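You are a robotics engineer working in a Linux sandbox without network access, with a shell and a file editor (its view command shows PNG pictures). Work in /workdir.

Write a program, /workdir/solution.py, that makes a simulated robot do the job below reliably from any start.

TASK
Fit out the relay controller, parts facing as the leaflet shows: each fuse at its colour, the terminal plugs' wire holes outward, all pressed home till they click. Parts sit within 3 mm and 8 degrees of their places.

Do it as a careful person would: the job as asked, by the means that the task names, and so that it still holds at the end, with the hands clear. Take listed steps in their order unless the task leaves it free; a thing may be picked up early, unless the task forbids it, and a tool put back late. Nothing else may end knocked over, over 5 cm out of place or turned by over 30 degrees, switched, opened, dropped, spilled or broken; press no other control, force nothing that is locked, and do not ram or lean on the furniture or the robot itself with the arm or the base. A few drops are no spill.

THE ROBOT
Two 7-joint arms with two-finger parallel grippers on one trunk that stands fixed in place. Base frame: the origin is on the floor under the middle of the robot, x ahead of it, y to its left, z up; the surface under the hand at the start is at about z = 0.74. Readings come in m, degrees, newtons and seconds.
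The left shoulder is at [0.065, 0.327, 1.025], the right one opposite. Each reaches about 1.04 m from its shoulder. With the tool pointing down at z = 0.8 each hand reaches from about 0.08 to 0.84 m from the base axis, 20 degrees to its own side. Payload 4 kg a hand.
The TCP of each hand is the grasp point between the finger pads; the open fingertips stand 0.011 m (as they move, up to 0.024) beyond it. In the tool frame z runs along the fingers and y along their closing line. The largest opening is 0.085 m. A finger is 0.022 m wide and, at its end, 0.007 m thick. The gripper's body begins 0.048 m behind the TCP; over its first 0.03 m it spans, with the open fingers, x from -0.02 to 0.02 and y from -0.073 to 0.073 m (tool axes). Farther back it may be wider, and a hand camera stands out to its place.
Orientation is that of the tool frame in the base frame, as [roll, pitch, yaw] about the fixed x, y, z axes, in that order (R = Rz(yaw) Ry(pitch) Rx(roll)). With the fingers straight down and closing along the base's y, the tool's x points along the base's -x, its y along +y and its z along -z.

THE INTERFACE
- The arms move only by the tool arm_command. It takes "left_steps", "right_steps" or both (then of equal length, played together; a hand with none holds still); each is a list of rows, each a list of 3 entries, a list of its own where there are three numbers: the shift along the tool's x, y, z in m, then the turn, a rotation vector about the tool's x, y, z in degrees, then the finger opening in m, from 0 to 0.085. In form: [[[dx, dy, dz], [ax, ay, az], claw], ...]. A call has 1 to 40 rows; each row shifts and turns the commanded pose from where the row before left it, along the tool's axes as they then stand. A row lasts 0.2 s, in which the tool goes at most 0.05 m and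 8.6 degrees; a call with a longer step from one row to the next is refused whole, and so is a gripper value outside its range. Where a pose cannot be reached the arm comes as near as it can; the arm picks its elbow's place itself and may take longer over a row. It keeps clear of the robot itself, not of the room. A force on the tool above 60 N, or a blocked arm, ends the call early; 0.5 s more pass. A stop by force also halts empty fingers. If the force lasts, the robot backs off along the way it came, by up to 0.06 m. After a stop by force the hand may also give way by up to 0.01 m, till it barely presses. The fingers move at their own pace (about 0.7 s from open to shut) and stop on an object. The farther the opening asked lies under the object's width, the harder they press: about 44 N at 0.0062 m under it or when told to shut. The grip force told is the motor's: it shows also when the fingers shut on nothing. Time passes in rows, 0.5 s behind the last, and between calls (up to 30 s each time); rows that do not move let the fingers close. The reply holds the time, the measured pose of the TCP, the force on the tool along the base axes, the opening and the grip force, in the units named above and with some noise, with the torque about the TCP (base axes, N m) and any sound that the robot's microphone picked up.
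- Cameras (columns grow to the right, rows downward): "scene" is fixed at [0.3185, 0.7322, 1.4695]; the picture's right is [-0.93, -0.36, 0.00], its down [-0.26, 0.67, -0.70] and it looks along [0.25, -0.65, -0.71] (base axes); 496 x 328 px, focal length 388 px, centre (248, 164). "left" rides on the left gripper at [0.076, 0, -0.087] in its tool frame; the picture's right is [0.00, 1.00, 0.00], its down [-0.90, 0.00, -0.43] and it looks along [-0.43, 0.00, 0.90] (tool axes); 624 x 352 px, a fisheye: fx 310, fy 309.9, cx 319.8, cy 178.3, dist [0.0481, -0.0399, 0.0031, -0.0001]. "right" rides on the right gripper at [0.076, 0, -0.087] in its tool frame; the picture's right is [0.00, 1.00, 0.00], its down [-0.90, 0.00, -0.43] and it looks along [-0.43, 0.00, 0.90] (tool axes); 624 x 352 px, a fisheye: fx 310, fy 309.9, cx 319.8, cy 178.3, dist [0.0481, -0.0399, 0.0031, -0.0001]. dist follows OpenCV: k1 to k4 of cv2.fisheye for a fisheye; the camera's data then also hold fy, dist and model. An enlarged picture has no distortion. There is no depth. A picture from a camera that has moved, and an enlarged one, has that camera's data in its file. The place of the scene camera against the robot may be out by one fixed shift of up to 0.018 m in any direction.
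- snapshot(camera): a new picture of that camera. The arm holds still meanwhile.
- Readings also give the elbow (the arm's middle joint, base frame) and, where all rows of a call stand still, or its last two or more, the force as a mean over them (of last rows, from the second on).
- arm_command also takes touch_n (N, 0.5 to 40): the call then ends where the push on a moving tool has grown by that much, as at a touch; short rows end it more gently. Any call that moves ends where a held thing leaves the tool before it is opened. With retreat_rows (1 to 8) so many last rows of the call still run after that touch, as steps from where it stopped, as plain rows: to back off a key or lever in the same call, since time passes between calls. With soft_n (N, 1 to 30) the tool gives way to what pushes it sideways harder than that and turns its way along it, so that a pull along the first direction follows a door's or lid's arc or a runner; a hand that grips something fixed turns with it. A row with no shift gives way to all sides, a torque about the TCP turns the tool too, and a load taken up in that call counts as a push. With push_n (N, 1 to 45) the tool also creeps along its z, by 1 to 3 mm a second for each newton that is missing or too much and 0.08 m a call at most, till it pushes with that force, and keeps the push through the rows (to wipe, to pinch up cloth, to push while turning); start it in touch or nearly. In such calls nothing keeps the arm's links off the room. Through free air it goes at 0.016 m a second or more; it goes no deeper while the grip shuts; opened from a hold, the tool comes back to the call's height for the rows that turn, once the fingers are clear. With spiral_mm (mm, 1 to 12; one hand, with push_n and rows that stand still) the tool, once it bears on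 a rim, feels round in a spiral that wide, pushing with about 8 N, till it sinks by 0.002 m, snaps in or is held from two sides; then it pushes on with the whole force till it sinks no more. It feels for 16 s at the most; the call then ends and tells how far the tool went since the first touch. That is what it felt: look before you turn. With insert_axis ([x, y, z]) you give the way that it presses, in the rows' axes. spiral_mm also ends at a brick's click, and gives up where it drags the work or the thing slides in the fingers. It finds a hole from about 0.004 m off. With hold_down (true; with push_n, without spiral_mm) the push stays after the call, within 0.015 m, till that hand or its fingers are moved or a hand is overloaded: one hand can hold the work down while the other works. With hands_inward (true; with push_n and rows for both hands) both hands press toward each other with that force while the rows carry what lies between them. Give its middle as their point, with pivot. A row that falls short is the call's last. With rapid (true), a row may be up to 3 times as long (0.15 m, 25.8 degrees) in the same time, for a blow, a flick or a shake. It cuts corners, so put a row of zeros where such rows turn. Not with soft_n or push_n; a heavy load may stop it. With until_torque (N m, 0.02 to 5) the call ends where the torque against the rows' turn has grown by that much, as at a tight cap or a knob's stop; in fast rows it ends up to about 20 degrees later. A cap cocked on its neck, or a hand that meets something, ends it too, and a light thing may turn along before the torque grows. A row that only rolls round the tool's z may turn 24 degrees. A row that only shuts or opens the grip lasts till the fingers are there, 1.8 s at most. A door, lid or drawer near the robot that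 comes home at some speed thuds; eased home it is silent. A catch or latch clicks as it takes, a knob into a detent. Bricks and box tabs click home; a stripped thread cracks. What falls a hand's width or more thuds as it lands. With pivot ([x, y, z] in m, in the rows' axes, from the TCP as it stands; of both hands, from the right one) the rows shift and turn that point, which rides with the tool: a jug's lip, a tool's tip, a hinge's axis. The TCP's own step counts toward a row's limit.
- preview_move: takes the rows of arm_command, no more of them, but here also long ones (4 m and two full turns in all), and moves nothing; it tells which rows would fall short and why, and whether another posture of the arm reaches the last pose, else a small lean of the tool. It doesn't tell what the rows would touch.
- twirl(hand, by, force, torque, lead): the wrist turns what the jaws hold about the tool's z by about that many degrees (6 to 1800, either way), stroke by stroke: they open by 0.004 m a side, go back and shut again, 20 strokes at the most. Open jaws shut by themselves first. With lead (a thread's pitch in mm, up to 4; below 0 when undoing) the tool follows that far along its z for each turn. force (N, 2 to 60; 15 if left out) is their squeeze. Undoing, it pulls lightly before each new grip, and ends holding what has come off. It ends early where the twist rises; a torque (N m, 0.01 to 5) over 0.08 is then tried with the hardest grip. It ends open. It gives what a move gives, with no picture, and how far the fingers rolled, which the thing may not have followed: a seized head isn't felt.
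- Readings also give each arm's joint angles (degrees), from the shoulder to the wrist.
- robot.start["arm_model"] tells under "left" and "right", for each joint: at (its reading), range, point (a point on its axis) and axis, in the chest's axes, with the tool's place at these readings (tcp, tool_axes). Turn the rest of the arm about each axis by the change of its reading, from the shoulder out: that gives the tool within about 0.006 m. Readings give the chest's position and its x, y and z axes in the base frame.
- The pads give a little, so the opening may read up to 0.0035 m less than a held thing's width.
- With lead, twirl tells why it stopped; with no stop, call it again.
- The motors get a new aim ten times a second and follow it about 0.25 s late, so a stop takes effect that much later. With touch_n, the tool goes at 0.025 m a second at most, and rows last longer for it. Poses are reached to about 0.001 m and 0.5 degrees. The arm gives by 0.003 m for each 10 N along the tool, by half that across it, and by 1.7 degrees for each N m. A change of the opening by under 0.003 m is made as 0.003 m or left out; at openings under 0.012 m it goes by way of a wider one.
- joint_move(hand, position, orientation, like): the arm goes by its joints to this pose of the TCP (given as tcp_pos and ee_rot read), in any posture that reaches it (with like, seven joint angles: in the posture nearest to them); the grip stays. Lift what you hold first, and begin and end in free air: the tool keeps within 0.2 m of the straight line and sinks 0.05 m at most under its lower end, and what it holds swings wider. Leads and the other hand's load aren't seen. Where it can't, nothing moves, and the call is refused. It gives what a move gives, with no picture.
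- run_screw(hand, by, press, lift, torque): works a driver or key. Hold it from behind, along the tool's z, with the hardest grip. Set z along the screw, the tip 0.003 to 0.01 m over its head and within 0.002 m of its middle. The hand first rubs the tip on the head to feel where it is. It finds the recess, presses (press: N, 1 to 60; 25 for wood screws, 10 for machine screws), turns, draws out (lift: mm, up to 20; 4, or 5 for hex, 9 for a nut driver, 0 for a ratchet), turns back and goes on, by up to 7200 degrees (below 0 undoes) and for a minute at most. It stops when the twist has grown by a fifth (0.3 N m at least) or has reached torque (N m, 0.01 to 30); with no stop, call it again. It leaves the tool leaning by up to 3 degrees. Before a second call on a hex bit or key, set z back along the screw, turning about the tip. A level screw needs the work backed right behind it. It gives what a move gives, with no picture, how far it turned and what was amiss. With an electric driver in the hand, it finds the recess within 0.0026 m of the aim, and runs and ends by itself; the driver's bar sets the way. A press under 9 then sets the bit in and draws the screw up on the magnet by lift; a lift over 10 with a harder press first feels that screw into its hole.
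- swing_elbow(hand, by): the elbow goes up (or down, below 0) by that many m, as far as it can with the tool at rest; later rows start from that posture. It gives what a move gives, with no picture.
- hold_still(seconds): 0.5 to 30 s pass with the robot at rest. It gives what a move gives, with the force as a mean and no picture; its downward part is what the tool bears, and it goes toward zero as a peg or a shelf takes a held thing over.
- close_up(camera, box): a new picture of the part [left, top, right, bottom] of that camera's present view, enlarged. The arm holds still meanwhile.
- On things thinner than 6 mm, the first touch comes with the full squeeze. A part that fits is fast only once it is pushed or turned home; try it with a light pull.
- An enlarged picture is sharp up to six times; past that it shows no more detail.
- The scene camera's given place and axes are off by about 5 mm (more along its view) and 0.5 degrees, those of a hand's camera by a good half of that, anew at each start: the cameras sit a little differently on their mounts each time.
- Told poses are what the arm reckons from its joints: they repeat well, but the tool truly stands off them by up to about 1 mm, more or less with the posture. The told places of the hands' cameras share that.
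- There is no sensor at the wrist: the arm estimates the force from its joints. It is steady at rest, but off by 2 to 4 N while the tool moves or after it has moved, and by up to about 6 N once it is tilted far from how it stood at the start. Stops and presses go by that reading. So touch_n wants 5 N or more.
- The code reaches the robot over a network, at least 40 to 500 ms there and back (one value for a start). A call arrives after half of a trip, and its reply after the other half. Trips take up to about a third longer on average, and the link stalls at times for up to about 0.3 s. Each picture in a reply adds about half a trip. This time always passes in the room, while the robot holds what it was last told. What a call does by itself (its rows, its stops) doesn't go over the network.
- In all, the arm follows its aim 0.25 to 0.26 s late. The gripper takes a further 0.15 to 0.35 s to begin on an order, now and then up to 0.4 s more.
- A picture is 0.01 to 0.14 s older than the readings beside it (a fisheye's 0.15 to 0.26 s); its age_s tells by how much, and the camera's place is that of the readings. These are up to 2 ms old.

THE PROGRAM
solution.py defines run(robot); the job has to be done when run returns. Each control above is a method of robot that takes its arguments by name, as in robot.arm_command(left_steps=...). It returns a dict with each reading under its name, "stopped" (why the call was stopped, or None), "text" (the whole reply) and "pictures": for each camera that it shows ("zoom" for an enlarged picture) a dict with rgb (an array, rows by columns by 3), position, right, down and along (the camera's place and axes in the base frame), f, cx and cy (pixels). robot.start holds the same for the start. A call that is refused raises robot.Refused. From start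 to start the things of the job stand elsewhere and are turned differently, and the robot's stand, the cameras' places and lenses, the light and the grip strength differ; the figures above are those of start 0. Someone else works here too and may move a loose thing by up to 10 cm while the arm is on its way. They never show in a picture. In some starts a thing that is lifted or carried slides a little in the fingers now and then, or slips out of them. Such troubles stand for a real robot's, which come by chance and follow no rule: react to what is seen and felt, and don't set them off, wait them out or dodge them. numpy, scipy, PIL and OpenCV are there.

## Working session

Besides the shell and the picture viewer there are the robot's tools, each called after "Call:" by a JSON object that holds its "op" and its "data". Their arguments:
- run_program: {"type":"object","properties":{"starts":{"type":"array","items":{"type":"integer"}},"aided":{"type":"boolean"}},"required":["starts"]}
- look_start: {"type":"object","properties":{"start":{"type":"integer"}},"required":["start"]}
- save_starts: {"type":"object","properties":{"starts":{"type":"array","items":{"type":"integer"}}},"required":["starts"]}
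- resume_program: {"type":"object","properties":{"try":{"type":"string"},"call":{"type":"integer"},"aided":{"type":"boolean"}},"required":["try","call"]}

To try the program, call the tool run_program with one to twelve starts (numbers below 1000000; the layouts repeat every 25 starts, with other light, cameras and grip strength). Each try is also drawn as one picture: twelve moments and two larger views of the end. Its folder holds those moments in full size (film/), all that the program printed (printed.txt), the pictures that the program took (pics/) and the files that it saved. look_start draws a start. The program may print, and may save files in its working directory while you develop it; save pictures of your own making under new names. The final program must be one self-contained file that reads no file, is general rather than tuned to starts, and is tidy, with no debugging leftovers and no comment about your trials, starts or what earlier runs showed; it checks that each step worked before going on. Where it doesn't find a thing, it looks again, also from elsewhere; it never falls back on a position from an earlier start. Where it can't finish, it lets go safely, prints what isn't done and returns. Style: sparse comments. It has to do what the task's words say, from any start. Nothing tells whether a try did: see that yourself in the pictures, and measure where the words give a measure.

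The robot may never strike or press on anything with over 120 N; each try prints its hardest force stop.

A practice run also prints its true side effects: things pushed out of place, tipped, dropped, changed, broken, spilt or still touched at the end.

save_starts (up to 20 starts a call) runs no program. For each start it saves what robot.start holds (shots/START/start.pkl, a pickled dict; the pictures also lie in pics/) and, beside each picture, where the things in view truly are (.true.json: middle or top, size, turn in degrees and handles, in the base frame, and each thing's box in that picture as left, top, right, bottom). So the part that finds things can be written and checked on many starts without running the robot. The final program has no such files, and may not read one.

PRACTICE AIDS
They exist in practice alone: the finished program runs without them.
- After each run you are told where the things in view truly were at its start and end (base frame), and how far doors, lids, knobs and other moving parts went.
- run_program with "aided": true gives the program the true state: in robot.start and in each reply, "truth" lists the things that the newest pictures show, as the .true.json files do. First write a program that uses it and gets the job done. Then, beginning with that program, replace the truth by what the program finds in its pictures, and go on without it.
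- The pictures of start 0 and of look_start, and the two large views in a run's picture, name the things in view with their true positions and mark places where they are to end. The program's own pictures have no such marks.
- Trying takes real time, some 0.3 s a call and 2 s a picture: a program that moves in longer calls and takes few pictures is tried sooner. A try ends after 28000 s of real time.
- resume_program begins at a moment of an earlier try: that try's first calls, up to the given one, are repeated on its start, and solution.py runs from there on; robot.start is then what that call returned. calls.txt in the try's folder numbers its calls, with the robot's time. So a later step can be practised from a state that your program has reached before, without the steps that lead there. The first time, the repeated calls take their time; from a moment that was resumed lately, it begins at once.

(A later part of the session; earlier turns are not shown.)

View /workdir/v/a.png

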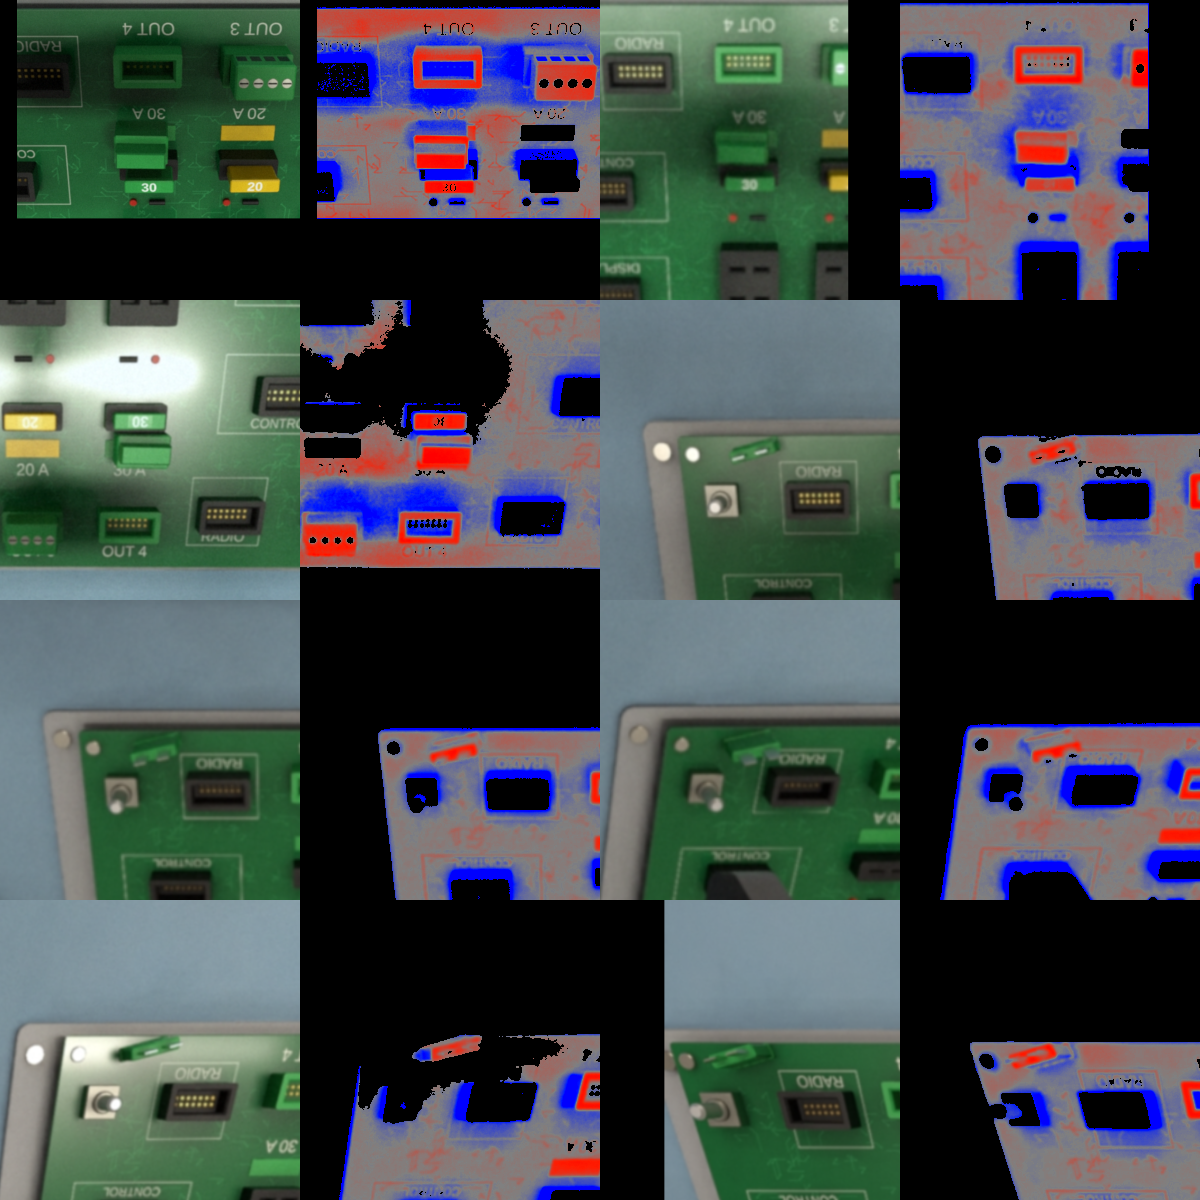

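```bash
cd /workdir && wc -l src/*.py && cat src/h_parts.py
```

```text
   114 src/a_head.py
   111 src/b_kin.py
   145 src/c_shapes.py
   125 src/d_things.py
   151 src/e_pictures.py
    43 src/f_hand.py
   121 src/g_find.py
   283 src/h_parts.py
   275 src/i_plan.py
   278 src/j_arm.py
   566 src/k_job.py
  2212 total


# ---------------------------------------------------------------- finding the parts

def near(solids, point, reach):
    def within(T, shape):
        local = apply(inv(T), point)
        return np.linalg.norm(local - np.clip(local, shape.lo, shape.hi)) < reach
    return [solid for solid in solids if within(*solid)]


def screens_of(solids):
    return [(T, shape.cores) for T, shape in solids]


def sunk(points, solids):
    """How deep each point lies in the solids."""
    return np.max([np.full(len(points), -1.0), *(shape.depth(apply(inv(T), points), sole=2 * MM) for T, shape in solids)], 0)


def aligned(T, shape, view):
    """The pose, shifted over the table to where this view shows the shape."""
    def prior(_):
        return lambda P: np.r_[(P[:3, 3] - T[:3, 3]) / (vec(1, 1, 0.05) * MM), rotvec(P[:3, :3] @ T[:3, :3].T) / (1e-4, 1e-4, 2e-3)]
    if view.shows(view.project(apply(T, shape.edges[0]))).sum() < 80:
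        return T
    return refine(shape, T, [view], prior, (6, 3.5, 2, 1.2))


class Sight:
    """What a view shows that the known solids do not explain; paper may show any colour."""

    def __init__(self, view, solids):
        self.view, self.solids = view, []
        self.masks = np.zeros((len(STUFFS) + 1, *(view.size[::-1] // 2 + 1).astype(int)), np.uint8)
        self.masks[STUFFS.index("mat")] = 1
        for T, boxes in view.screens:
            for box in boxes:
                self.paint(T, box, -1)
        self.learn(solids)

    def learn(self, solids):
        for T, shape in solids:
            T = T if shape is LEAFLET else aligned(T, shape, self.view)
            self.solids.append((T, shape))
            for box, stuff in zip(shape.boxes, shape.stuffs):
                self.paint(T, box, stuff)
            if STUFFS[shape.stuffs[0]] == "laminate":
                for covered in ("mat", "grey"):
                    self.paint(T, shape.boxes[0] * (0.96, 0.94, 0), STUFFS.index(covered), 0)
        self.masks[:-1] |= self.masks[STUFFS.index("paper")]
        self.allowed = np.packbits(self.masks, 0).transpose(1, 2, 0).copy()

    def paint(self, T, box, stuff, value=1):
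        points = apply(T, corners(box[None] + vec(-1, 1)[:, None] * 1.2 * MM)[0])
        if apply(inv(self.view.T), points)[:, 2].max() > 0.02:
            cv2.fillConvexPoly(self.masks[stuff], cv2.convexHull((self.view.project(points) / 2).round().astype(np.int32)), value)

    def odds(self, uv):
        """How much likelier each stuff is than the backdrop, from -1 to 1."""
        allowed = np.unpackbits(sample(self.allowed, uv / 2, cv2.INTER_NEAREST), -1)[..., :len(STUFFS) + 1] > 0
        stuffs = self.view.stuffs(uv)
        backdrop = np.where(allowed[..., :-1], stuffs, -9).max(-1, keepdims=True)
        return np.tanh((stuffs - backdrop) / 3) * (self.view.shows(uv, 0) & ~allowed[..., -1])[..., None]

    def seeds(self, names):
        """Spots that have the colours of these parts: strength, name and place."""
        view = self.view
        pitch = 1.5 * MM * view.scale(view.on_level(view.size / 2, TABLE))
        uv = grid(np.arange(0, view.size[0], pitch), np.arange(0, view.size[1], pitch))
        odds, found = np.maximum(self.odds(uv), 0), []
        strange = (ndimage.uniform_filter(odds.max(-1), 3) > 0.35).astype(np.uint8)
        odds[cv2.dilate(cv2.erode(strange, np.ones((37, 37))), np.ones((43, 43))) > 0] = 0
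        for name in names:
            kind = PARTS[name]
            layer = ndimage.gaussian_filter(odds[..., kind.telling].max(-1), np.sqrt(kind.area) / (9 * MM))
            at = np.argwhere((layer > 0.15) & (layer == ndimage.maximum_filter(layer, int(kind.shape.reach / MM))))
            ring = np.array([rot(EZ, a)[:2, 0] for a in range(0, 360, 30)]) * kind.shape.reach / (1.2 * MM)
            around = np.sort(sample(layer, (at[:, None] + ring)[..., ::-1]), 1)[:, -4:].mean(1)
            found += [(s, name, view.on_level(p * pitch, TABLE + 0.01))
                      for s, p in zip(layer[tuple(at.T)] - around, at) if s > 0.15]
        return found

    def guesses(self, kind, point, flat_ones=5, others=2):
        """Poses whose templates fit about that point, best first, each with its score and whether it lies flat."""
        view, (frames, shares) = self.view, kind.templates
        F = toward(EZ, unit(point - view.eye))
        steps = (np.arange(83) - 41) * kind.cell / 2
        fine = self.odds(view.project(point + grid(steps, steps, [0])[:, :, 0] @ F.T))[..., kind.stuffs]
        fine = cv2.GaussianBlur(fine.astype(np.float32), (0, 0), 0.6)
        cells = grid(*[np.arange(-14, 15) * 2.0] * 2, [0])[:, :, 0]
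        turns, middles, scores = [], [], []
        for roll in (rot(EZ, a) for a in range(0, 360, 12)):
            patch = sample(fine, (cells @ roll.T)[..., 1::-1] + 41).reshape(29, 29, -1)
            windows = np.lib.stride_tricks.sliding_window_view(patch, (19, 19, len(kind.stuffs)))
            fits = windows.reshape(121, -1) @ shares.T
            turns.append(F @ roll @ frames.transpose(0, 2, 1))
            middles.append(point + cells[9:20, 9:20].reshape(-1, 3)[fits.argmax(0)] @ (F @ roll).T * kind.cell / 2)
            scores.append(fits.max(0) * kind.cell ** 2 / kind.area)
        turns, middles, scores = (np.concatenate(c) for c in (turns, middles, scores))
        nearness = turns[:, 2] @ kind.rests.T
        guesses = []
        for flat, count in ((True, flat_ones), (False, others)):
            left = np.where((nearness.max(1) > 0.98) == flat, scores, -np.inf)
            for _ in range(count):
                i = left.argmax()
                R = toward(turns[i] @ kind.rests[nearness[i].argmax()], EZ) @ turns[i] if flat else turns[i]
                if left[i] > max(0.6 * scores.max(), 0.1):
                    guesses.append((scores[i], pose(R, middles[i] - R @ kind.shape.middle), flat))
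                for S in kind.turns:
                    left[(turns * (turns[i] @ S[:3, :3])).sum((1, 2)) > 2.6] = -np.inf
        return sorted(guesses, key=lambda g: -g[0])

    def colour_fit(self, kind, T, screens):
        """How well the colours bear out the part at that pose and end at its outline, 1 at best."""
        eye, middle = self.view.eye, apply(T, kind.shape.middle)
        steps = (np.arange(38) - 18.5) * kind.cell * 0.6
        rays = unit(middle - eye + grid(steps, steps, [0]).reshape(-1, 3) @ toward(EZ, middle - eye).T)
        way, stuff = kind.shape.cast(apply(inv(T), eye), rays @ T[:3, :3])
        odds = self.odds(self.view.project(eye + rays))
        seen = np.flatnonzero(stuff >= 0)
        seen = seen[~hidden(eye + rays[seen] * way[seen, None], eye, screens + self.view.screens)]
        off = ndimage.distance_transform_edt((stuff < 0).reshape(38, 38)).ravel()
        around = np.maximum(odds[(off > 1) & (off < 5)], 0)
        spill = np.maximum(around[:, kind.telling].max(1), 0.6 * around[:, kind.stuffs].max(1))
        return (odds[seen, stuff[seen]].sum() - spill.sum()) / (len(seen) + 12)

    def score(self, kind, T, screens):
        return self.colour_fit(kind, T, screens) + Edges(kind.shape, T, self.view, 0.8 * MM, screens).match()


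class Relief:
    """How high the solids reach about a point; their sides are drawn in, as their places are not exact."""

    def __init__(self, solids, point, reach):
        solids = [solid for solid in solids if solid[1] is not LEAFLET]
        steps = np.arange(-reach, reach, MM)
        sky = grid(point[0] + steps, point[1] + steps, [1.0]).reshape(-1, 3)
        drops = [shape.cast(apply(inv(T), sky), np.tile(-T[2, :3], (len(sky), 1)))[0] for T, shape in solids]
        heights = 1 - np.min([np.full(len(sky), 1 - TABLE), *drops], 0).reshape(len(steps), -1)
        self.origin, self.heights = sky[0, :2], ndimage.minimum_filter(heights, 5).astype(np.float32)
        self.pockets = np.array([EZ, *(apply(T, pocket) for T, shape in solids for pocket in shape.pockets)])

    def in_pocket(self, T, shifts=np.zeros((1, 3))):
        return (np.linalg.norm(T[:3, 3] + shifts[:, None] - self.pockets, axis=2).min(1) < 6 * MM) & (T[2, 2] > 0.8)

    def settle(self, kind, T, eye):
        """Slides the pose along the line of sight to its lowest clear place; the tenon may be sunk in a pocket."""
        way, skin = eye - apply(T, kind.shape.middle), kind.shape.skin(4 * MM)[0]
        lifts = np.outer(TABLE - apply(T, kind.hull)[:, 2].min() + np.arange(200) * 0.25 * MM, way / way[2])
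        points = apply(T, skin) + lifts[:, None]
        depth = sample(self.heights, (points[..., :2] - self.origin)[..., ::-1] / MM, cv2.INTER_NEAREST) - points[..., 2]
        depth[np.outer(self.in_pocket(T, lifts), skin[:, 2] < -1e-6)] = 0
        return shifted(T, lifts[(depth.max(1) < 0.15 * MM).argmax()])


def fit_part(kind, guesses, sights, expected=None):
    """The best of the guesses once laid on the pictures' edges: its score, near 2 at best, and its pose."""
    views, eye, middle = [sight.view for sight in sights], sights[0].view.eye, apply(guesses[0][1], kind.shape.middle)
    solids = near(sights[0].solids, middle, kind.shape.reach + 0.025)
    screens, relief = screens_of(solids), Relief(solids, middle, kind.shape.reach + 0.03)

    def tried(T, flat, reaches):
        def resting(now):
            height = apply(relief.settle(kind, now, eye), kind.shape.middle)[2]
            up = kind.rests[(kind.rests @ now[2, :3]).argmax()]
            return lambda P: np.r_[(apply(P, kind.shape.middle)[2] - height) / (0.05 * MM), flat * P[:2, :3] @ up / 0.002]
        T = refine(kind.shape, T, views, resting, reaches, screens)
        leaning = sunk(apply(T, kind.shape.skin(4 * MM)[0]), solids).max() > -2 * MM
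        if relief.in_pocket(T)[0]:
            doubt = -0.1 if flat else 0.15
        else:
            doubt = (0.1 if leaning else 0.3) * (not flat) + kind.unrest(T) * (0.5 if leaning and not flat else 1)
            doubt += 0.3 * (kind.slim and T[2, 2] > 0.75)
        if expected is not None and np.less(kind.apart(T, expected), (6 * MM, 20)).all():
            doubt -= 0.15
        return np.mean([sight.score(kind, T, screens) for sight in sights]) - doubt, T, flat
    tries = sorted((tried(relief.settle(kind, T, eye), flat, (2.5, 1.6, 1)) for _, T, flat in guesses), key=lambda t: -t[0])
    best = tries[:2 + len(tries) // 12]
    tries = [*(tried(T, flat, (1.5, 1, 0.7)) for _, T, flat in best), *(tried(T, False, (2, 1.4, 1, 0.7)) for _, T, _ in best[:-1] or best)]
    return max(tries, key=lambda t: t[0])[:2]


def fit_thoroughly(kind, point, sights):
    """For a part that shows poorly: tries every way that it can lie there."""
    turns = []
    for R in (rot(EZ, yaw) @ toward(up, EZ) for up in kind.rests for yaw in range(0, 360, 24)):
        if not any(((other @ S[:3, :3]) * R).sum() > 2.9 for other in turns for S in kind.turns):
            turns.append(R)
    lying = [(0, pose(R, point - R @ kind.shape.middle), True) for R in turns]
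    return fit_part(kind, lying + sights[0].guesses(kind, point, 8, 16), sights)


def fit_held(kind, held, sight):
    """Score and pose in the tool's frame of a part between the pads, where it can only have slid and swung."""
    tool = sight.view.tool
    T, axis, anchor = tool @ held, held[1, :3], apply(inv(held), fingertip(0.02) * EZ)

    def tried(P, reaches, slide, swing):
        def misfits(Q):
            slid = (apply(Q, anchor) - apply(T, anchor)) @ tool[:3, :3]
            tipped = (Q[:3, :3] @ axis) @ tool[:3, [0, 2]]
            return np.r_[slid / vec(slide, 0.1, slide) / MM, tipped / 0.002, rotvec(Q[:3, :3].T @ T[:3, :3]) / swing]
        P = refine(kind.shape, P, [sight.view], lambda _: misfits, reaches)
        distance, turn = kind.apart(P, T)
        edges = Edges(kind.shape, P, sight.view, 0.8 * MM)
        score = (1.5 * edges.match() + 0.5 * max(sight.colour_fit(kind, P, []), 0)) * min(1, (edges.share + 0.01) / share)
        return score - 16 * distance - 0.008 * turn - 0.16 * (swing > 0.01), P
    share = Edges(kind.shape, T, sight.view, MM).share + 0.01
    best = tried(T, (2, 1.2, 0.8, 0.5), 0.12, 0.001)
    first = best  #DEV
    if best[0] < 1.3 or kind.apart(best[1], T)[0] > MM:
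        pivot = pose(tool[:3, :3], apply(T, anchor))
        starts = (pivot @ pose(rot(EY, swing), MM * vec(x, 0, z)) @ inv(pivot) @ T
                  for swing in (-16, 0, 16) for x in (-4, 0, 4) for z in (-3, 0, 3, 6, 10))
        other = max((tried(P, (2.5, 1.5), 0.5, 1) for P in starts), key=lambda t: t[0])[1]
        straight = pose(T[:3, :3], apply(other, kind.shape.middle) - T[:3, :3] @ kind.shape.middle)
        best = max(best, tried(other, (1.2, 0.8, 0.5), 0.5, 1), tried(straight, (1.5, 1, 0.7, 0.5), 0.5, 0.001),
                   key=lambda t: t[0])
    if best is not first: trace("  (stiff fit", first[0], *kind.apart(first[1], T) * vec(1000, 1), ")")  #DEV
    return best[0], inv(tool) @ best[1]


def plug_facing(T, sights):
    """A plug's pose, turned round if the long side that shows best has holes where it should be blank, or the reverse."""
    x, middle = np.arange(-9.75, 10, 0.5), PARTS["plug"].shape.middle
    for sight in sights:
        squareness = unit(apply(inv(T), sight.view.eye) - middle)[1]
        band = apply(T, grid(x, [6.25 * np.sign(squareness)], [4, 5.5, 7]).reshape(-1, 3) * MM)
        screens = sight.view.screens + screens_of(near(sight.solids, band[0], 0.05))
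        if abs(squareness) > 0.25 and hidden(band, sight.view.eye, screens).mean() < 0.3:
            green = sight.view.tone(sight.view.project(band))[:, 1].reshape(-1, 3).mean(1)
            stripes = abs((np.gradient(green)[3:-3] * np.hanning(34) * np.exp(0.4j * np.pi * x[3:-3])).mean())
            trace("  stripes", stripes * 100, squareness)  #DEV
            return T if (stripes > 0.007) == (squareness < 0) else T @ pose(rot(EZ, 180))
    return T


def overlap(name, T, parts):
    """The share of the part's core that lies within the others, each a name with a pose."""
    shape = PARTS[name].shape
    core = apply(T, shape.skin(4 * MM)[0] * 0.7 + shape.middle * 0.3)
    return (sunk(core, [(P, PARTS[other].shape) for other, P in parts]) > 0).mean()


def candidates(sights, wanted):
    """Score, name and pose of whatever might be one of the wanted parts."""
    spots = []
    for strength, name, point, sight in sorted(((*seed, s) for s in sights for seed in s.seeds(set(wanted))), key=lambda s: -s[0]):
        uv, scale, reach = sight.view.project(point), sight.view.scale(point), PARTS[name].shape.reach
        entry = (strength ** 2 * scale * min(min(*uv, *(sight.view.size - uv)) / scale / reach + 0.01, 1.3), point, sight)
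        same = [entries for other, entries in spots if other == name and np.linalg.norm(entries[0][1] - point) < 0.9 * reach]
        same[0].append(entry) if same else spots.append((name, [entry]))
    for name in sorted(set(wanted)):
        kind, sure = PARTS[name], []
        queue = sorted((sorted(e, key=lambda e: -e[0]) for other, e in spots if other == name), key=lambda e: -e[0][0])
        for entries in queue[:wanted.count(name) + 8]:
            for _, point, sight in entries[:2]:
                guesses = sight.guesses(kind, point)
                if not guesses or overlap(name, guesses[0][1], sure) > 0.3:
                    break
                score, T = fit_part(kind, guesses, [sight])
                yield score, name, T
                if score > 1.35 and overlap(name, T, sure) < 0.1:
                    sure.append((name, T))
                if not 0.6 < score < 1.35:
                    break
            if len(sure) == wanted.count(name):
                break


def find_parts(sights, wanted, least):
    """Looks for the parts in the list, the large ones first; gives the name and pose of each that is found."""
    wanted, found = list(wanted), []
    for small in (False, True, None):
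        names, before = [name for name in wanted if small in (None, PARTS[name].area < 4e-4)], len(found)
        for score, name, T in sorted(candidates(sights, names), key=lambda c: -c[0]) if names else ():
            if score > (least if small is None else 0.9) and name in wanted and overlap(name, T, found) < 0.1:
                found.append((name, T))
                wanted.remove(name)
        for sight in sights if wanted else ():
            sight.learn([(T, PARTS[name].shape) for name, T in found[before:]])
    return found
```

```bash
cd /workdir && cat src/k_job.py
```

```text
# ---------------------------------------------------------------- the job

def trace(*words):  #DEV
    print(f"{JOB.link.readings['time']:6.1f}", *(np.round(w, 2) if isinstance(w, (float, np.ndarray)) else w for w in words), flush=True, file=open("trace.txt", "a"))  #DEV
def truth(name, T):  #DEV
    c = apply(T, PARTS[name].shape.middle)  #DEV
    things = [t for t in getattr(JOB.link.robot, "truth", None) or [] if all(w in t["name"] for w in name.split()) and "holder" not in t["name"]]  #DEV
    if not things: return ""  #DEV
    t = min(things, key=lambda t: np.linalg.norm(t["centre"] - c))  #DEV
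    return f"err {np.round((c - t['centre']) / MM, 1)} tilt {tilt_of(T):.0f}/{t['tilt']} yaw {heading(T[:3, 0]):.0f}/{t['yaw']}"  #DEV
class Thing:
    """A part or a piece of furniture; a part may have been placed by a hand, or started into a socket."""

    def __init__(self, name, T, shape=None):
        self.name, self.T, self.kind = name, T, PARTS.get(name)
        self.shape = shape or self.kind.shape
        self.placed, self.started, self.tries, self.misses = False, None, 0, 0

    @property
    def middle(self):
        return apply(self.T, self.shape.middle)

    @property
    def flat(self):
        return bool((self.kind.rests @ self.T[2, :3]).max() > 0.999)


class Place:
    def __init__(self, name, seat):
        self.name, self.T, self.filled = name, pose(p=vec(*seat) * MM), False


# Where the tool stands against its aim when a tenon bears on a socket's rim.
RIM = -0.7 * MM


class Job:
    # Hand, y, and the stops along x with the hand's lean.
    SWEEP = (("left", 0.25, ((0.36, 0), (0.55, 0), (0.69, 15))), ("right", -0.44, ((0.36, 0), (0.55, 0), (0.69, 15))),
             ("right", -0.08, ((0.69, 15), (0.55, 0), (0.36, 0))))
    SECOND_SWEEP = (("right", -0.26, ((0.3, 0), (0.45, 0), (0.62, 0), (0.7, 25))), ("right", -0.55, ((0.7, 25), (0.47, 0))),
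                    ("left", 0.48, ((0.33, 0), (0.52, 0), (0.7, 25))), ("left", 0.1, ((0.7, 25), (0.62, 0), (0.45, 0), (0.3, 0))))

    def __init__(self, robot):
        self.link = Link(robot)
        self.arms = [Arm(self.link, side) for side in HANDS]
        self.arms[0].other, self.arms[1].other = self.arms[::-1]
        self.board, self.furniture, self.loose, self.places = None, [], [], []
        self.failures, self.removals, self.resistances = [], Counter(), Counter()

    def fitted(self):
        return [Thing(place.name, self.board.T @ place.T) for place in self.places if place.filled]

    def things(self, *but):
        return [thing for thing in self.furniture + self.fitted() + self.loose if thing not in but]

    def solids(self, *but):
        return [(thing.T, thing.shape) for thing in self.things(*but)]

    def missing(self):
        names = [place.name for place in self.places if not place.filled]
        for part in self.loose:
            names.remove(part.name)
        return names

    def use(self, arm):
        arm.other.park()
        self.arm = arm
        return arm

    # ------------------------------------------------------------ looking

    def look_down(self, side, x, y, lean):
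        arm = self.use(self.arms[HANDS.index(side)])
        arm.open_wide()
        arm.go(pose(downward(0, lean), (x, y, TABLE + 0.26)))

    def overlook(self, x, y):
        side = self.arm.side if y * self.arm.kin.side > -0.1 else self.arm.other.side
        self.look_down(side, np.clip(x, 0.3, 0.69), y, np.clip((x - 0.6) * 150, 0, 25))

    def sweep(self, columns):
        views = []
        for side, y, stops in columns:
            for x, lean in stops:
                with suppress(Trouble):
                    self.look_down(side, x, y, lean)
                    views += self.arm.tiles()
        return views

    def find_furniture(self, views):
        ground = ground_map(views, TABLE + BOARD_HEIGHT)
        T = None
        if self.board:
            T = fit_board(self.board.T, views, [(place.T, PARTS[place.name].shape.cores) for place in self.places if place.filled])
        if T is None and (T := find_board(views, ground)) is None:
            return False
        if not self.board:
            labels = read_labels(views, T)
            self.board, self.places = Thing("board", T, board_shape(labels)), [Place(*place) for place in places(labels)]
        self.board.T, foot = T, find_leaflet(views, T)
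        taken = [(T, BOARD), *([] if foot is None else [(foot, LEAFLET_FOOT)])]
        self.furniture = [self.board, *(Thing("rack", *rack) for rack in find_racks(views, ground, taken))]
        if foot is not None:
            self.furniture.append(Thing("leaflet", foot @ LEAFLET_SLOPE, LEAFLET))
            for arm in self.arms:
                arm.leaflet = KDTree(apply(foot @ LEAFLET_SLOPE, LEAFLET.skin(8 * MM)[0]))
        return True

    def update(self, views, least=0.9):
        """Forgets the loose parts that the views show to be gone, and looks for the missing ones."""
        sights = [Sight(view, self.solids(*self.loose)) for view in views]
        for part in list(self.loose):
            screens = screens_of(near(self.solids(part), part.middle, 0.06))
            fits = [sight.colour_fit(part.kind, aligned(part.T, part.shape, sight.view), screens)
                    for sight in sights if sight.view.shows(sight.view.project(part.middle), 40)]
            if max(fits, default=0) < -0.15:
                trace("gone", part.name, part.middle, max(fits))  #DEV
                self.loose.remove(part)
        for sight in sights:
            sight.learn([(part.T, part.shape) for part in self.loose])
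        found = find_parts(sights, self.missing(), least)
        for name, T in found: trace("   found", name, apply(T, PARTS[name].shape.middle), truth(name, T))  #DEV
        self.loose += [Thing(name, T) for name, T in found]

    def survey(self, afresh=True):
        """Finds the furniture and the parts; looks from more places if something stays unseen."""
        self.loose, views = [] if afresh else self.loose, []
        for columns, least in ((self.SWEEP, 0.9), (self.SECOND_SWEEP, 0.76)):
            views += self.sweep(columns)
            if self.find_furniture(views):
                self.update(views, least)
                trace("SURVEY", len(self.furniture), len(self.loose), "missing", self.missing())  #DEV
                if not self.missing():
                    return

    def search(self, points, bearable):
        """Looks about the points, then everywhere, till no more than that many parts are missing."""
        for x, y, _ in points:
            for ahead in (0.02, -0.08):
                with suppress(Trouble):
                    self.overlook(x + ahead, y)
                    self.update(self.arm.tiles())
                trace("search", self.missing())  #DEV
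                if len(self.missing()) <= bearable:
                    return
        self.survey()

    def sight(self, part, field):
        """Looks at the part, and corrects the places of the things about it."""
        things = self.things(part)
        sight = Sight(self.arm.look(part.middle, field), [(thing.T, thing.shape) for thing in things])
        for thing, solid in zip(things, sight.solids):
            if near([solid], part.middle, field / 3):
                thing.T = solid[0]
        return sight

    def locate(self, part, sights):
        kind = part.kind
        guesses = [(0, part.T, part.flat), *sights[0].guesses(kind, part.middle)]
        score, T = fit_part(kind, guesses, sights, part.T if part.placed else None)
        trace(" locate", score, *kind.apart(T, part.T) * vec(1000, 1), truth(part.name, T))  #DEV
        if score < 1.05:
            others = [fit_thoroughly(kind, apply(T, kind.shape.middle), sights)]
            others += [(s, P) for s, _, P in candidates(sights[:1], [part.name]) if s > 0.9] if score < 0.95 else []
            score, T = max([(score + 0.05, T), *others], key=lambda other: other[0])
            trace(" locate again", score, truth(part.name, T))  #DEV
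        if score < 0.78:
            self.loose.remove(part)
            raise Trouble(f"the {part.name} is not where it was")
        T = min((T @ S for S in kind.turns), key=lambda P: gap(P, part.T)[1])
        part.T = plug_facing(T, sights) if kind.keyed else T

    def shown_on_board(self, part):
        """Whether a look shows the part standing where it should on the board."""
        on_board = inv(self.board.T) @ part.T
        sight = self.sight(part, 0.1)
        part.T = self.board.T @ on_board
        screens = screens_of(near(sight.solids, part.middle, 0.06))
        colours, edges = sight.colour_fit(part.kind, part.T, screens), Edges(part.shape, part.T, sight.view, 1.5 * MM, screens)
        trace(" shown", colours, edges.match(), edges.weight.mean() if len(edges.weight) else 0, truth(part.name, part.T))  #DEV
        return colours > -0.35

    def refit_board(self, views, part):
        """Corrects the board's pose by views over the held part, the widest first."""
        for view in views:
            view.screens.append((view.tool @ self.arm.held, part.shape.boxes))
        parts = [(thing.T, thing.shape) for thing in self.things(part, *self.furniture)]
        screens = screens_of(near(parts, self.board.middle, 0.15))
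        T = refine(BOARD, self.board.T, views, level_at(TABLE + BOARD_HEIGHT, 0.05 * MM), (5, 3, 2, 1.2, 0.8, 0.6), screens)
        match = Edges(BOARD, T, views[0], 0.8 * MM, screens).match()
        trace(" board", match, (T[:3, 3] - self.board.T[:3, 3]) / MM, T[2, 3] / MM, heading(T[:3, 0]))  #DEV
        for view in views:
            view.screens.pop()
        if match < 0.2:
            raise BoardMoved("the board is not where it was")
        self.board.T = T

    def check_hold(self, part, view):
        """Corrects the held part's pose by the view; tells how far it was off."""
        before = self.arm.held
        score, held = fit_held(part.kind, before, Sight(view, self.solids(part)))
        trace(" held", score, (apply(held, part.shape.middle) - apply(before, part.shape.middle)) / MM, np.degrees(rotvec(held[:3, :3] @ before[:3, :3].T))[1], truth(part.name, view.tool @ held))  #DEV
        if score < 0.55:
            raise Trouble(f"the {part.name} does not sit right in the fingers")
        self.arm.held = held
        return part.kind.apart(held, before)[0]

    # ------------------------------------------------------------ picking and putting down

    def surcharge(self, part, stay):
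        """What a hand in some direction costs extra: for a change of hand or of approach, and for having failed there."""
        present = self.arm.pose[:3, :3]

        def extra(arm, R):
            cost = 0.5 * (arm is not self.arm) + stay * 4 * (arm is not self.arm or angle(R.T @ present) > 16)
            return cost + sum(3 for who, T in self.failures if who is arm and angle(R.T @ T[:3, :3]) < 25
                              and np.linalg.norm(T[:3, 3] - part.middle) < 0.05)
        return extra

    def plan(self, part, place, stay=False):
        """A move with the part; a shove if no good grip fits or several have missed."""
        setting = self.solids(part), self.arms, self.surcharge(part, stay)
        move = plan(part.kind, part.T, place and self.board.T @ place.T, *setting)
        if (move is None or move.awkward or part.misses > 3) and tilt_of(part.T) > 15:
            return best_shove(part.kind, part.T, *setting) or move
        return move

    def lookout(self, tool):
        """A pose well over the grip and to its side, clear of the leaflet, and the way from there to the grip."""
        arm, options = self.arm, []
        for up, aside, cost in ((0.065, 0.04, 0), (0.065, -0.04, 0), (0.065, 0, 2), (0.025, 0, 6)):
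            T = shifted(hover(tool), up * EZ + aside * tool[:3, 1])
            way = [shifted(hover(tool), (up - 0.01) * EZ), hover(tool), tool]
            if (q := arm.kin.solve(T, arm.joints, way)) is not None:
                options.append((cost + arm.kin.cost(T) - 300 * min(arm.clearances(q[None])[0, 1:].min(), 0), T, way))
        if not options:
            raise Trouble("out of reach")
        return min(options, key=lambda option: option[0])[1:]

    def approach(self, part, place):
        """Brings a hand over the part, looks twice and gives the move to make; None if this approach does not suit."""
        move = self.plan(part, place)
        if move is None:
            trace(part.name, "NO WAY", part.middle, f"tilt {tilt_of(part.T):.0f}")  #DEV
            self.overlook(part.middle[0] - 0.02 * (part.tries % 5), part.middle[1])
            self.locate(part, [self.sight(part, 0.14)])
            return None
        arm, tool = self.use(move.arm), part.T @ move.grip
        if isinstance(move, Shove): trace(part.name, "-> shove", arm.side, move.shift / MM, move.cost)  #DEV
        if not isinstance(move, Shove): trace(part.name, "->", "seat" if move.goal.seat else f"table {tilt_of(move.goal.T):.0f}", arm.side, part.middle, f"tilt {tilt_of(part.T):.0f} lean {lean_of(tool):.0f}>{lean_of(move.goal.T @ move.grip):.0f} w {move.width / MM:.0f} cost {move.cost:.1f}", "shallow" * int(move.shallow), "rough" * int(move.rough))  #DEV
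        self.failures.append((arm, tool))
        arm.open_wide()
        arm.go(*self.lookout(tool))
        self.failures.pop()
        sights, planned = [], part.T
        for field in (0.2, 0.11):
            if sights:
                arm.slide(shifted(hover(tool), max((arm.pose - hover(tool))[2, 3] - 0.01, 0) * EZ), hover(tool))
            sights.insert(0, self.sight(part, field))
            self.locate(part, sights)
            if (fresh := self.plan(part, place, stay=True)) and fresh.arm is arm and close(tool, part.T @ fresh.grip, 0.03, 25):
                move, planned = fresh, part.T
            elif not close(planned, part.T, 1.5 * MM, 5):
                trace(" other plan", fresh and gap(tool, part.T @ fresh.grip))  #DEV
                return None
            tool = part.T @ move.grip
        return move

    def grasp(self, part, move):
        """Comes down from the hover and shuts the fingers on the part; gives the opening they had."""
        arm, tool, tips = self.arm, part.T @ move.grip, part.T @ move.tips
        fits = [s for s in SLACKS if room(tips[:3, :3], tips[:3, 3], np.zeros(1), move.width, s, move.source.cloud)[0] > -1e-4]
        opening = opening_for(move.width, max(fits, default=SLACKS[-1]))
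        self.failures.append((arm, tool))
        arm.grip(opening)
        arm.line(hover(tool))
        if not arm.feel(tool, 8, 3 * MM, 5 * MM):
            trace(" short", (arm.pose[:3, 3] - tool[:3, 3]) / MM)  #DEV
            raise Trouble("the fingers met something on the way")
        if move.shallow:
            lower = tool[2, 3] - arm.touch_down(4 * MM)[2, 3]
            arm.line(shifted(tool, (0.5 * MM + fingertip(move.width) - fingertip(opening) - lower) * EZ))
        arm.grip(0)
        trace(" gripped", arm.opening / MM, "of", move.width / MM, (arm.pose[:3, 3] - tool[:3, 3]) / MM, vec(*self.link.readings[arm.side + "_force"]), arm.squeeze)  #DEV
        least = 3 * MM if move.rough else max(move.width - 3.5 * MM, 3 * MM)
        if arm.squeeze < 2 or not least < arm.opening < move.width + 2.5 * MM:
            arm.grip(opening)
            raise Trouble(f"the fingers did not close on the {part.name}")
        self.failures.pop()
        held = inv(arm.pose) @ part.T
        held = pose(toward(held[:3, :3] @ move.grip[:3, 1], EY)) @ held
        held[1, 3] -= apply(held, move.grip[:3, 3])[1]
        arm.held = held

    def shove(self, part, move):
        arm, tool = self.arm, part.T @ move.grip
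        self.failures.append((arm, tool))
        arm.grip(0)
        arm.slide(hover(tool))
        if arm.feel(tool, 8, 2 * MM, 5 * MM):
            arm.line(shifted(tool, move.shift), step=4 * MM, touch_n=9)
            share = np.linalg.norm((arm.pose - tool)[:2, 3]) / np.linalg.norm(move.shift)
            part.T, part.placed, part.misses = blend(part.T, move.end, share), False, 0
        trace(" shoved", (arm.pose - tool)[:3, 3] / MM, move.shift / MM, vec(*self.link.readings[arm.side + "_force"]))  #DEV
        arm.line(hover(arm.pose), step=0.012)
        arm.open_wide()
        self.locate(part, [self.sight(part, 0.14)])

    def comes_away(self):
        arm = self.arm
        return arm.feel(shifted(arm.pose, 0.014 * EZ), 12, 6 * MM, 3 * MM)

    def let_go(self):
        arm = self.arm
        arm.relax()
        arm.grip(arm.opening + 6 * MM)
        arm.line(hover(arm.pose), step=0.012)

    def pick(self, part, move):
        self.grasp(part, move)
        tool = self.arm.pose
        if not self.comes_away():
            self.arm.line(tool, step=3 * MM)
            self.let_go()
            self.failures.append((self.arm, tool))
            part.tries += 5
            raise Resisted(f"the {part.name} does not come away")
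        part.misses = 0
        self.arm.slide(shifted(tool, 0.095 * EZ))

    def put_down(self, part, T, known):
        """Lowers the part by touch to that pose; 'known' tells whether the pads have fixed how it sits in them."""
        arm, tool = self.arm, T @ inv(self.arm.held)
        arm.go(shifted(tool, 0.095 * EZ), [tool])
        if known:
            self.check_hold(part, arm.look(apply(arm.pose @ arm.held, part.shape.middle), 0.09))
            if lean_of(T @ inv(arm.held)) < max(lean_of(tool), 55):
                tool = T @ inv(arm.held)
        arm.slide(shifted(tool, 0.05 * EZ))
        arm.feel(shifted(tool, -0.012 * EZ), 6, 0.0135)
        trace(" down", (arm.pose[:3, 3] - tool[:3, 3]) / MM)  #DEV
        if arm.pose[2, 3] - tool[2, 3] > (6 if known else 15) * MM:
            raise Trouble("something lies in the way")
        part.T, part.placed = T, known
        self.let_go()

    def set_aside(self, part):
        """Puts the held part on a bare spot, the same way up; at worst, down where it is."""
        arm, solids = self.arm, self.solids(part)
        now = arm.pose @ arm.held
        poses = [stance.T for stance in table_stances(part.kind, [now[2, :3]], free_spots(solids, now[:3, 3], 3), solids)]
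        for T in sorted(poses, key=lambda T: arm.strain(T @ inv(arm.held)) + gap(T, now)[1] / 90)[:6]:
            if arm.held is not None:
                with suppress(Trouble):
                    arm.rise()
                    self.put_down(part, T, False)
                    return
        if arm.held is not None:
            arm.feel(shifted(arm.pose, -0.3 * EZ), 7, 0)
            self.let_go()
        self.loose.remove(part)

    # ------------------------------------------------------------ fitting

    def feel_in(self, aim, doubt):
        """Pecks about the aim on the socket's rim till the tenon sinks in; gives the pose of that touch and the rim's height."""
        arm, clicks, across = self.arm, self.link.clicks, level(aim[:3, 1])
        axes = np.array([np.cross(across, EZ), across, EZ])
        spots = grid(np.arange(-28, 29), np.arange(-14, 15)) * 0.25 * MM
        sight = axes @ aim[:3, :3] @ (arm.mount - arm.held)[:3, 3]
        unexplored, rims, rim, way_up = np.ones(spots.shape[:2]), [], RIM, []
        for _ in range(14):
            # A part that sits higher in the fingers than it looked also sits nearer to the camera.
            centre = 0.7 * np.clip(rim - RIM, -3 * MM, 3 * MM) * sight[:2] / sight[2]
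            belief = unexplored * (1 + (((spots - centre) / (doubt, 0.8 * MM)) ** 2).sum(-1) / 4) ** -3
            spot = spots.reshape(-1, 2)[ndimage.uniform_filter(belief, 7).argmax()] @ axes[:2]
            arm.slide(*way_up, shifted(aim, spot + (max(rims, default=MM) + 2.5 * MM) * EZ), step=0.01)
            arm.line(shifted(aim, spot - 0.015 * EZ), step=1.5 * MM, touch_n=6)
            touch = arm.pose
            touch[2, 3] -= arm.bear(5, touch)
            for force in (12, 16, 20, 24):
                sunk = arm.bear(force, touch)
                off = axes @ (arm.pose - aim)[:3, 3]
                trace("  peck", force, off / MM, sunk / MM)  #DEV
                if self.link.clicks > clicks or sunk > 1.2 * MM and rim - off[2] > 2.5 * MM:
                    return touch, rim
                if sunk < 0.4 * MM and (rim - off[2] < MM or force > 16):
                    break
            unexplored *= 1 - 0.85 * np.exp(-(np.linalg.norm(spots - off[:2], axis=-1) / MM) ** 4)
            rims.append(off[2])
            rim, way_up = np.percentile(rims, 70), [shifted(touch, 2.5 * MM * EZ)]
            if sunk > 1.2 * MM or abs(off[2]) > 5 * MM and len(rims) > 2:
                break
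        raise Resisted("the part does not enter its socket")

    def push(self, touch, clicks, weak=False):
        """Bears down ever harder till there is a click; tells whether there was."""
        for force in (17, 21) if weak else (20, 25, 30, 36):
            if self.link.clicks == clicks and touch[2, 3] - self.arm.pose[2, 3] < 12 * MM:
                self.arm.bear(force, touch)
        self.arm.relax()
        trace(" PUSHED", self.link.clicks - clicks, (touch - self.arm.pose)[2, 3] / MM)  #DEV
        return self.link.clicks > clicks

    def insert(self, part, move, place):
        """Sets the held part into its socket and pushes; one that does not click is left standing there to be taken anew."""
        arm, entry, clicks = self.arm, part.kind.entry, self.link.clicks
        on_board = inv(self.board.T) @ move.goal.T

        def tool(height):
            return shifted(self.board.T @ on_board @ inv(arm.held), height * EZ)
        arm.go(tool(0.08), [tool(0)])
        views, slid = [], 0
        for up, field in ((0.035, 0.18), (0.005, 0.12)):
            if views:
                arm.slide(tool(0.05), tool(entry + 0.012))
            views.append(arm.look(apply(self.board.T, on_board[:3, 3] + up * EZ), field))
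            slid += self.check_hold(part, views[-1])
            self.refit_board(views, part)
        touch, rim = self.feel_in(tool(entry), min(0.8 * MM + slid / 6, 2 * MM))
        home = self.board.T @ on_board
        if self.push(touch, clicks, move.weak):
            self.finish(part, place, home)
            return
        self.check_hold(part, arm.look(home[:3, 3] + 0.01 * EZ, 0.09))
        height = (arm.pose @ arm.held - home)[2, 3] - rim
        trace(" started", height / MM, tilt_of(arm.pose @ arm.held))  #DEV
        if height > entry - 2 * MM or tilt_of(arm.pose @ arm.held) > 10:
            raise Trouble(f"the {part.name} does not stand in its socket")
        part.T, part.started = shifted(home, max(height, 3 * MM) * EZ), place
        self.let_go()

    def press(self, part, place):
        """Takes a part that stands in its socket anew, squarely, and pushes it home; if it stays loose, draws it out."""
        part.started, clicks = None, self.link.clicks
        cloud, height = cloud_about(part.middle, self.solids(part)), (part.T - self.board.T @ place.T)[2, 3]
        seat = Stance(part.kind, shifted(part.T, -height * EZ), cloud, True)
        move = best_move(Stance(part.kind, part.T, cloud, True), [(seat, 0)], self.arms, self.surcharge(part, False))
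        if move is None:
            raise Trouble(f"no way to press the {part.name}")
        arm, tool = self.use(move.arm), part.T @ move.grip
        trace(part.name, "press", arm.side, f"lean {lean_of(tool):.0f} w {move.width / MM:.0f} cost {move.cost:.1f}")  #DEV
        arm.open_wide()
        arm.go(shifted(hover(tool), 0.03 * EZ), [tool])
        arm.slide(hover(tool))
        if not self.shown_on_board(part):
            raise Trouble(f"the {part.name} does not stand in its socket")
        self.grasp(part, move)
        if not self.push(arm.pose, clicks):
            stand = arm.pose
            if self.comes_away():
                raise Trouble(f"the {part.name} does not click")
            arm.line(stand, step=3 * MM)
        self.finish(part, place, shifted(part.T, -height * EZ))

    def finish(self, part, place, home):
        part.T = home
        self.let_go()
        if not self.shown_on_board(part):
            raise Trouble(f"the {part.name} does not show in its socket")
        trace(" HOME", part.name)  #DEV
        place.filled = True
        self.loose.remove(part)

    # ------------------------------------------------------------ the whole

    def carry(self, part, place):
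        """Makes one move with the part toward its place, or with no place aside."""
        if part.started:
            self.press(part, place)
        elif isinstance(move := self.approach(part, place), Shove):
            self.shove(part, move)
        elif move:
            self.pick(part, move)
            if move.goal.seat:
                self.insert(part, move, place)
            else:
                self.put_down(part, move.goal.T, not move.rough)

    def attempt(self, part, place):
        part.tries, part.misses = part.tries + 1, part.misses + 1
        missing, origin = len(self.missing()), part.middle
        try:
            self.carry(part, place)
            self.arm.rise()
            return
        except (Trouble, ValueError) as trouble:
            trace("TROUBLE", type(trouble).__name__, trouble)  #DEV
            if isinstance(trouble, ValueError): import traceback; trace(traceback.format_exc())  #DEV
            cause, scene = type(trouble), self.arm.pose[:3, 3]
        self.resistances[place] += cause is Resisted
        with suppress(Trouble):
            if cause is Slipped:
                self.loose.remove(part)
            elif self.arm.held is not None:
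                self.set_aside(part)
            self.arm.rise()
        if cause is BoardMoved:
            self.survey()
        else:
            self.search([part.middle] if part in self.loose else [scene, origin], missing)

    def astray(self, part):
        on_board = bool(near([(self.board.T, BOARD)], part.middle, 0.01)) and part.middle[2] > TABLE + BOARD_HEIGHT
        return on_board and not part.started

    def clear_board(self, place):
        """Takes off the board what lies on it and is not wanted yet."""
        while strays := [part for part in self.loose if part.name != place.name and self.astray(part)
                         and part.tries < 4 and self.removals[part.name] < 4]:
            self.removals[strays[0].name] += 1
            self.attempt(strays[0], None)

    def fill(self, place, attempts):
        for count in range(attempts):
            if place.filled or self.resistances[place] > 2:
                return
            if count in (5, 10):
                self.survey(afresh=False)
            mine = [part for part in self.loose if part.name == place.name and part.started in (None, place) and part.tries < 12]
            if not mine:
                return
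            part = min(mine, key=lambda p: (not p.started, p.tries // 5, not self.astray(p), not p.placed,
                                            -round(p.T[2, 2]), p.middle[0]))
            self.attempt(part, None if self.astray(part) and not part.flat else place)

    def undone(self):
        return [place.name for place in self.places if not place.filled] if self.places else ["all parts (no board found)"]

    def work(self):
        """Goes through the places in turn, and again through those left while that still helps."""
        for attempts in (15, 10, 5):
            self.survey()
            self.removals.clear()
            self.resistances.clear()
            before = self.undone()
            for place in self.places:
                if not place.filled:
                    self.clear_board(place)
                    self.fill(place, attempts)
            if not self.undone() or self.places and self.undone() == before:
                return

    def withdraw(self):
        with suppress(Trouble):
            if self.arm.held is not None:
                self.arm.feel(shifted(self.arm.pose, -0.3 * EZ), 7, 0)
                self.let_go()
        for arm in (self.arm, self.arm.other):
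            with suppress(Trouble):
                arm.park()


def run(robot):
    global JOB  #DEV
    job = Job(robot)
    JOB = job  #DEV
    try:
        job.work()
    finally:
        job.withdraw()
        print("Not fitted: " + ", ".join(job.undone()) if job.undone() else "All parts are fitted.")
```

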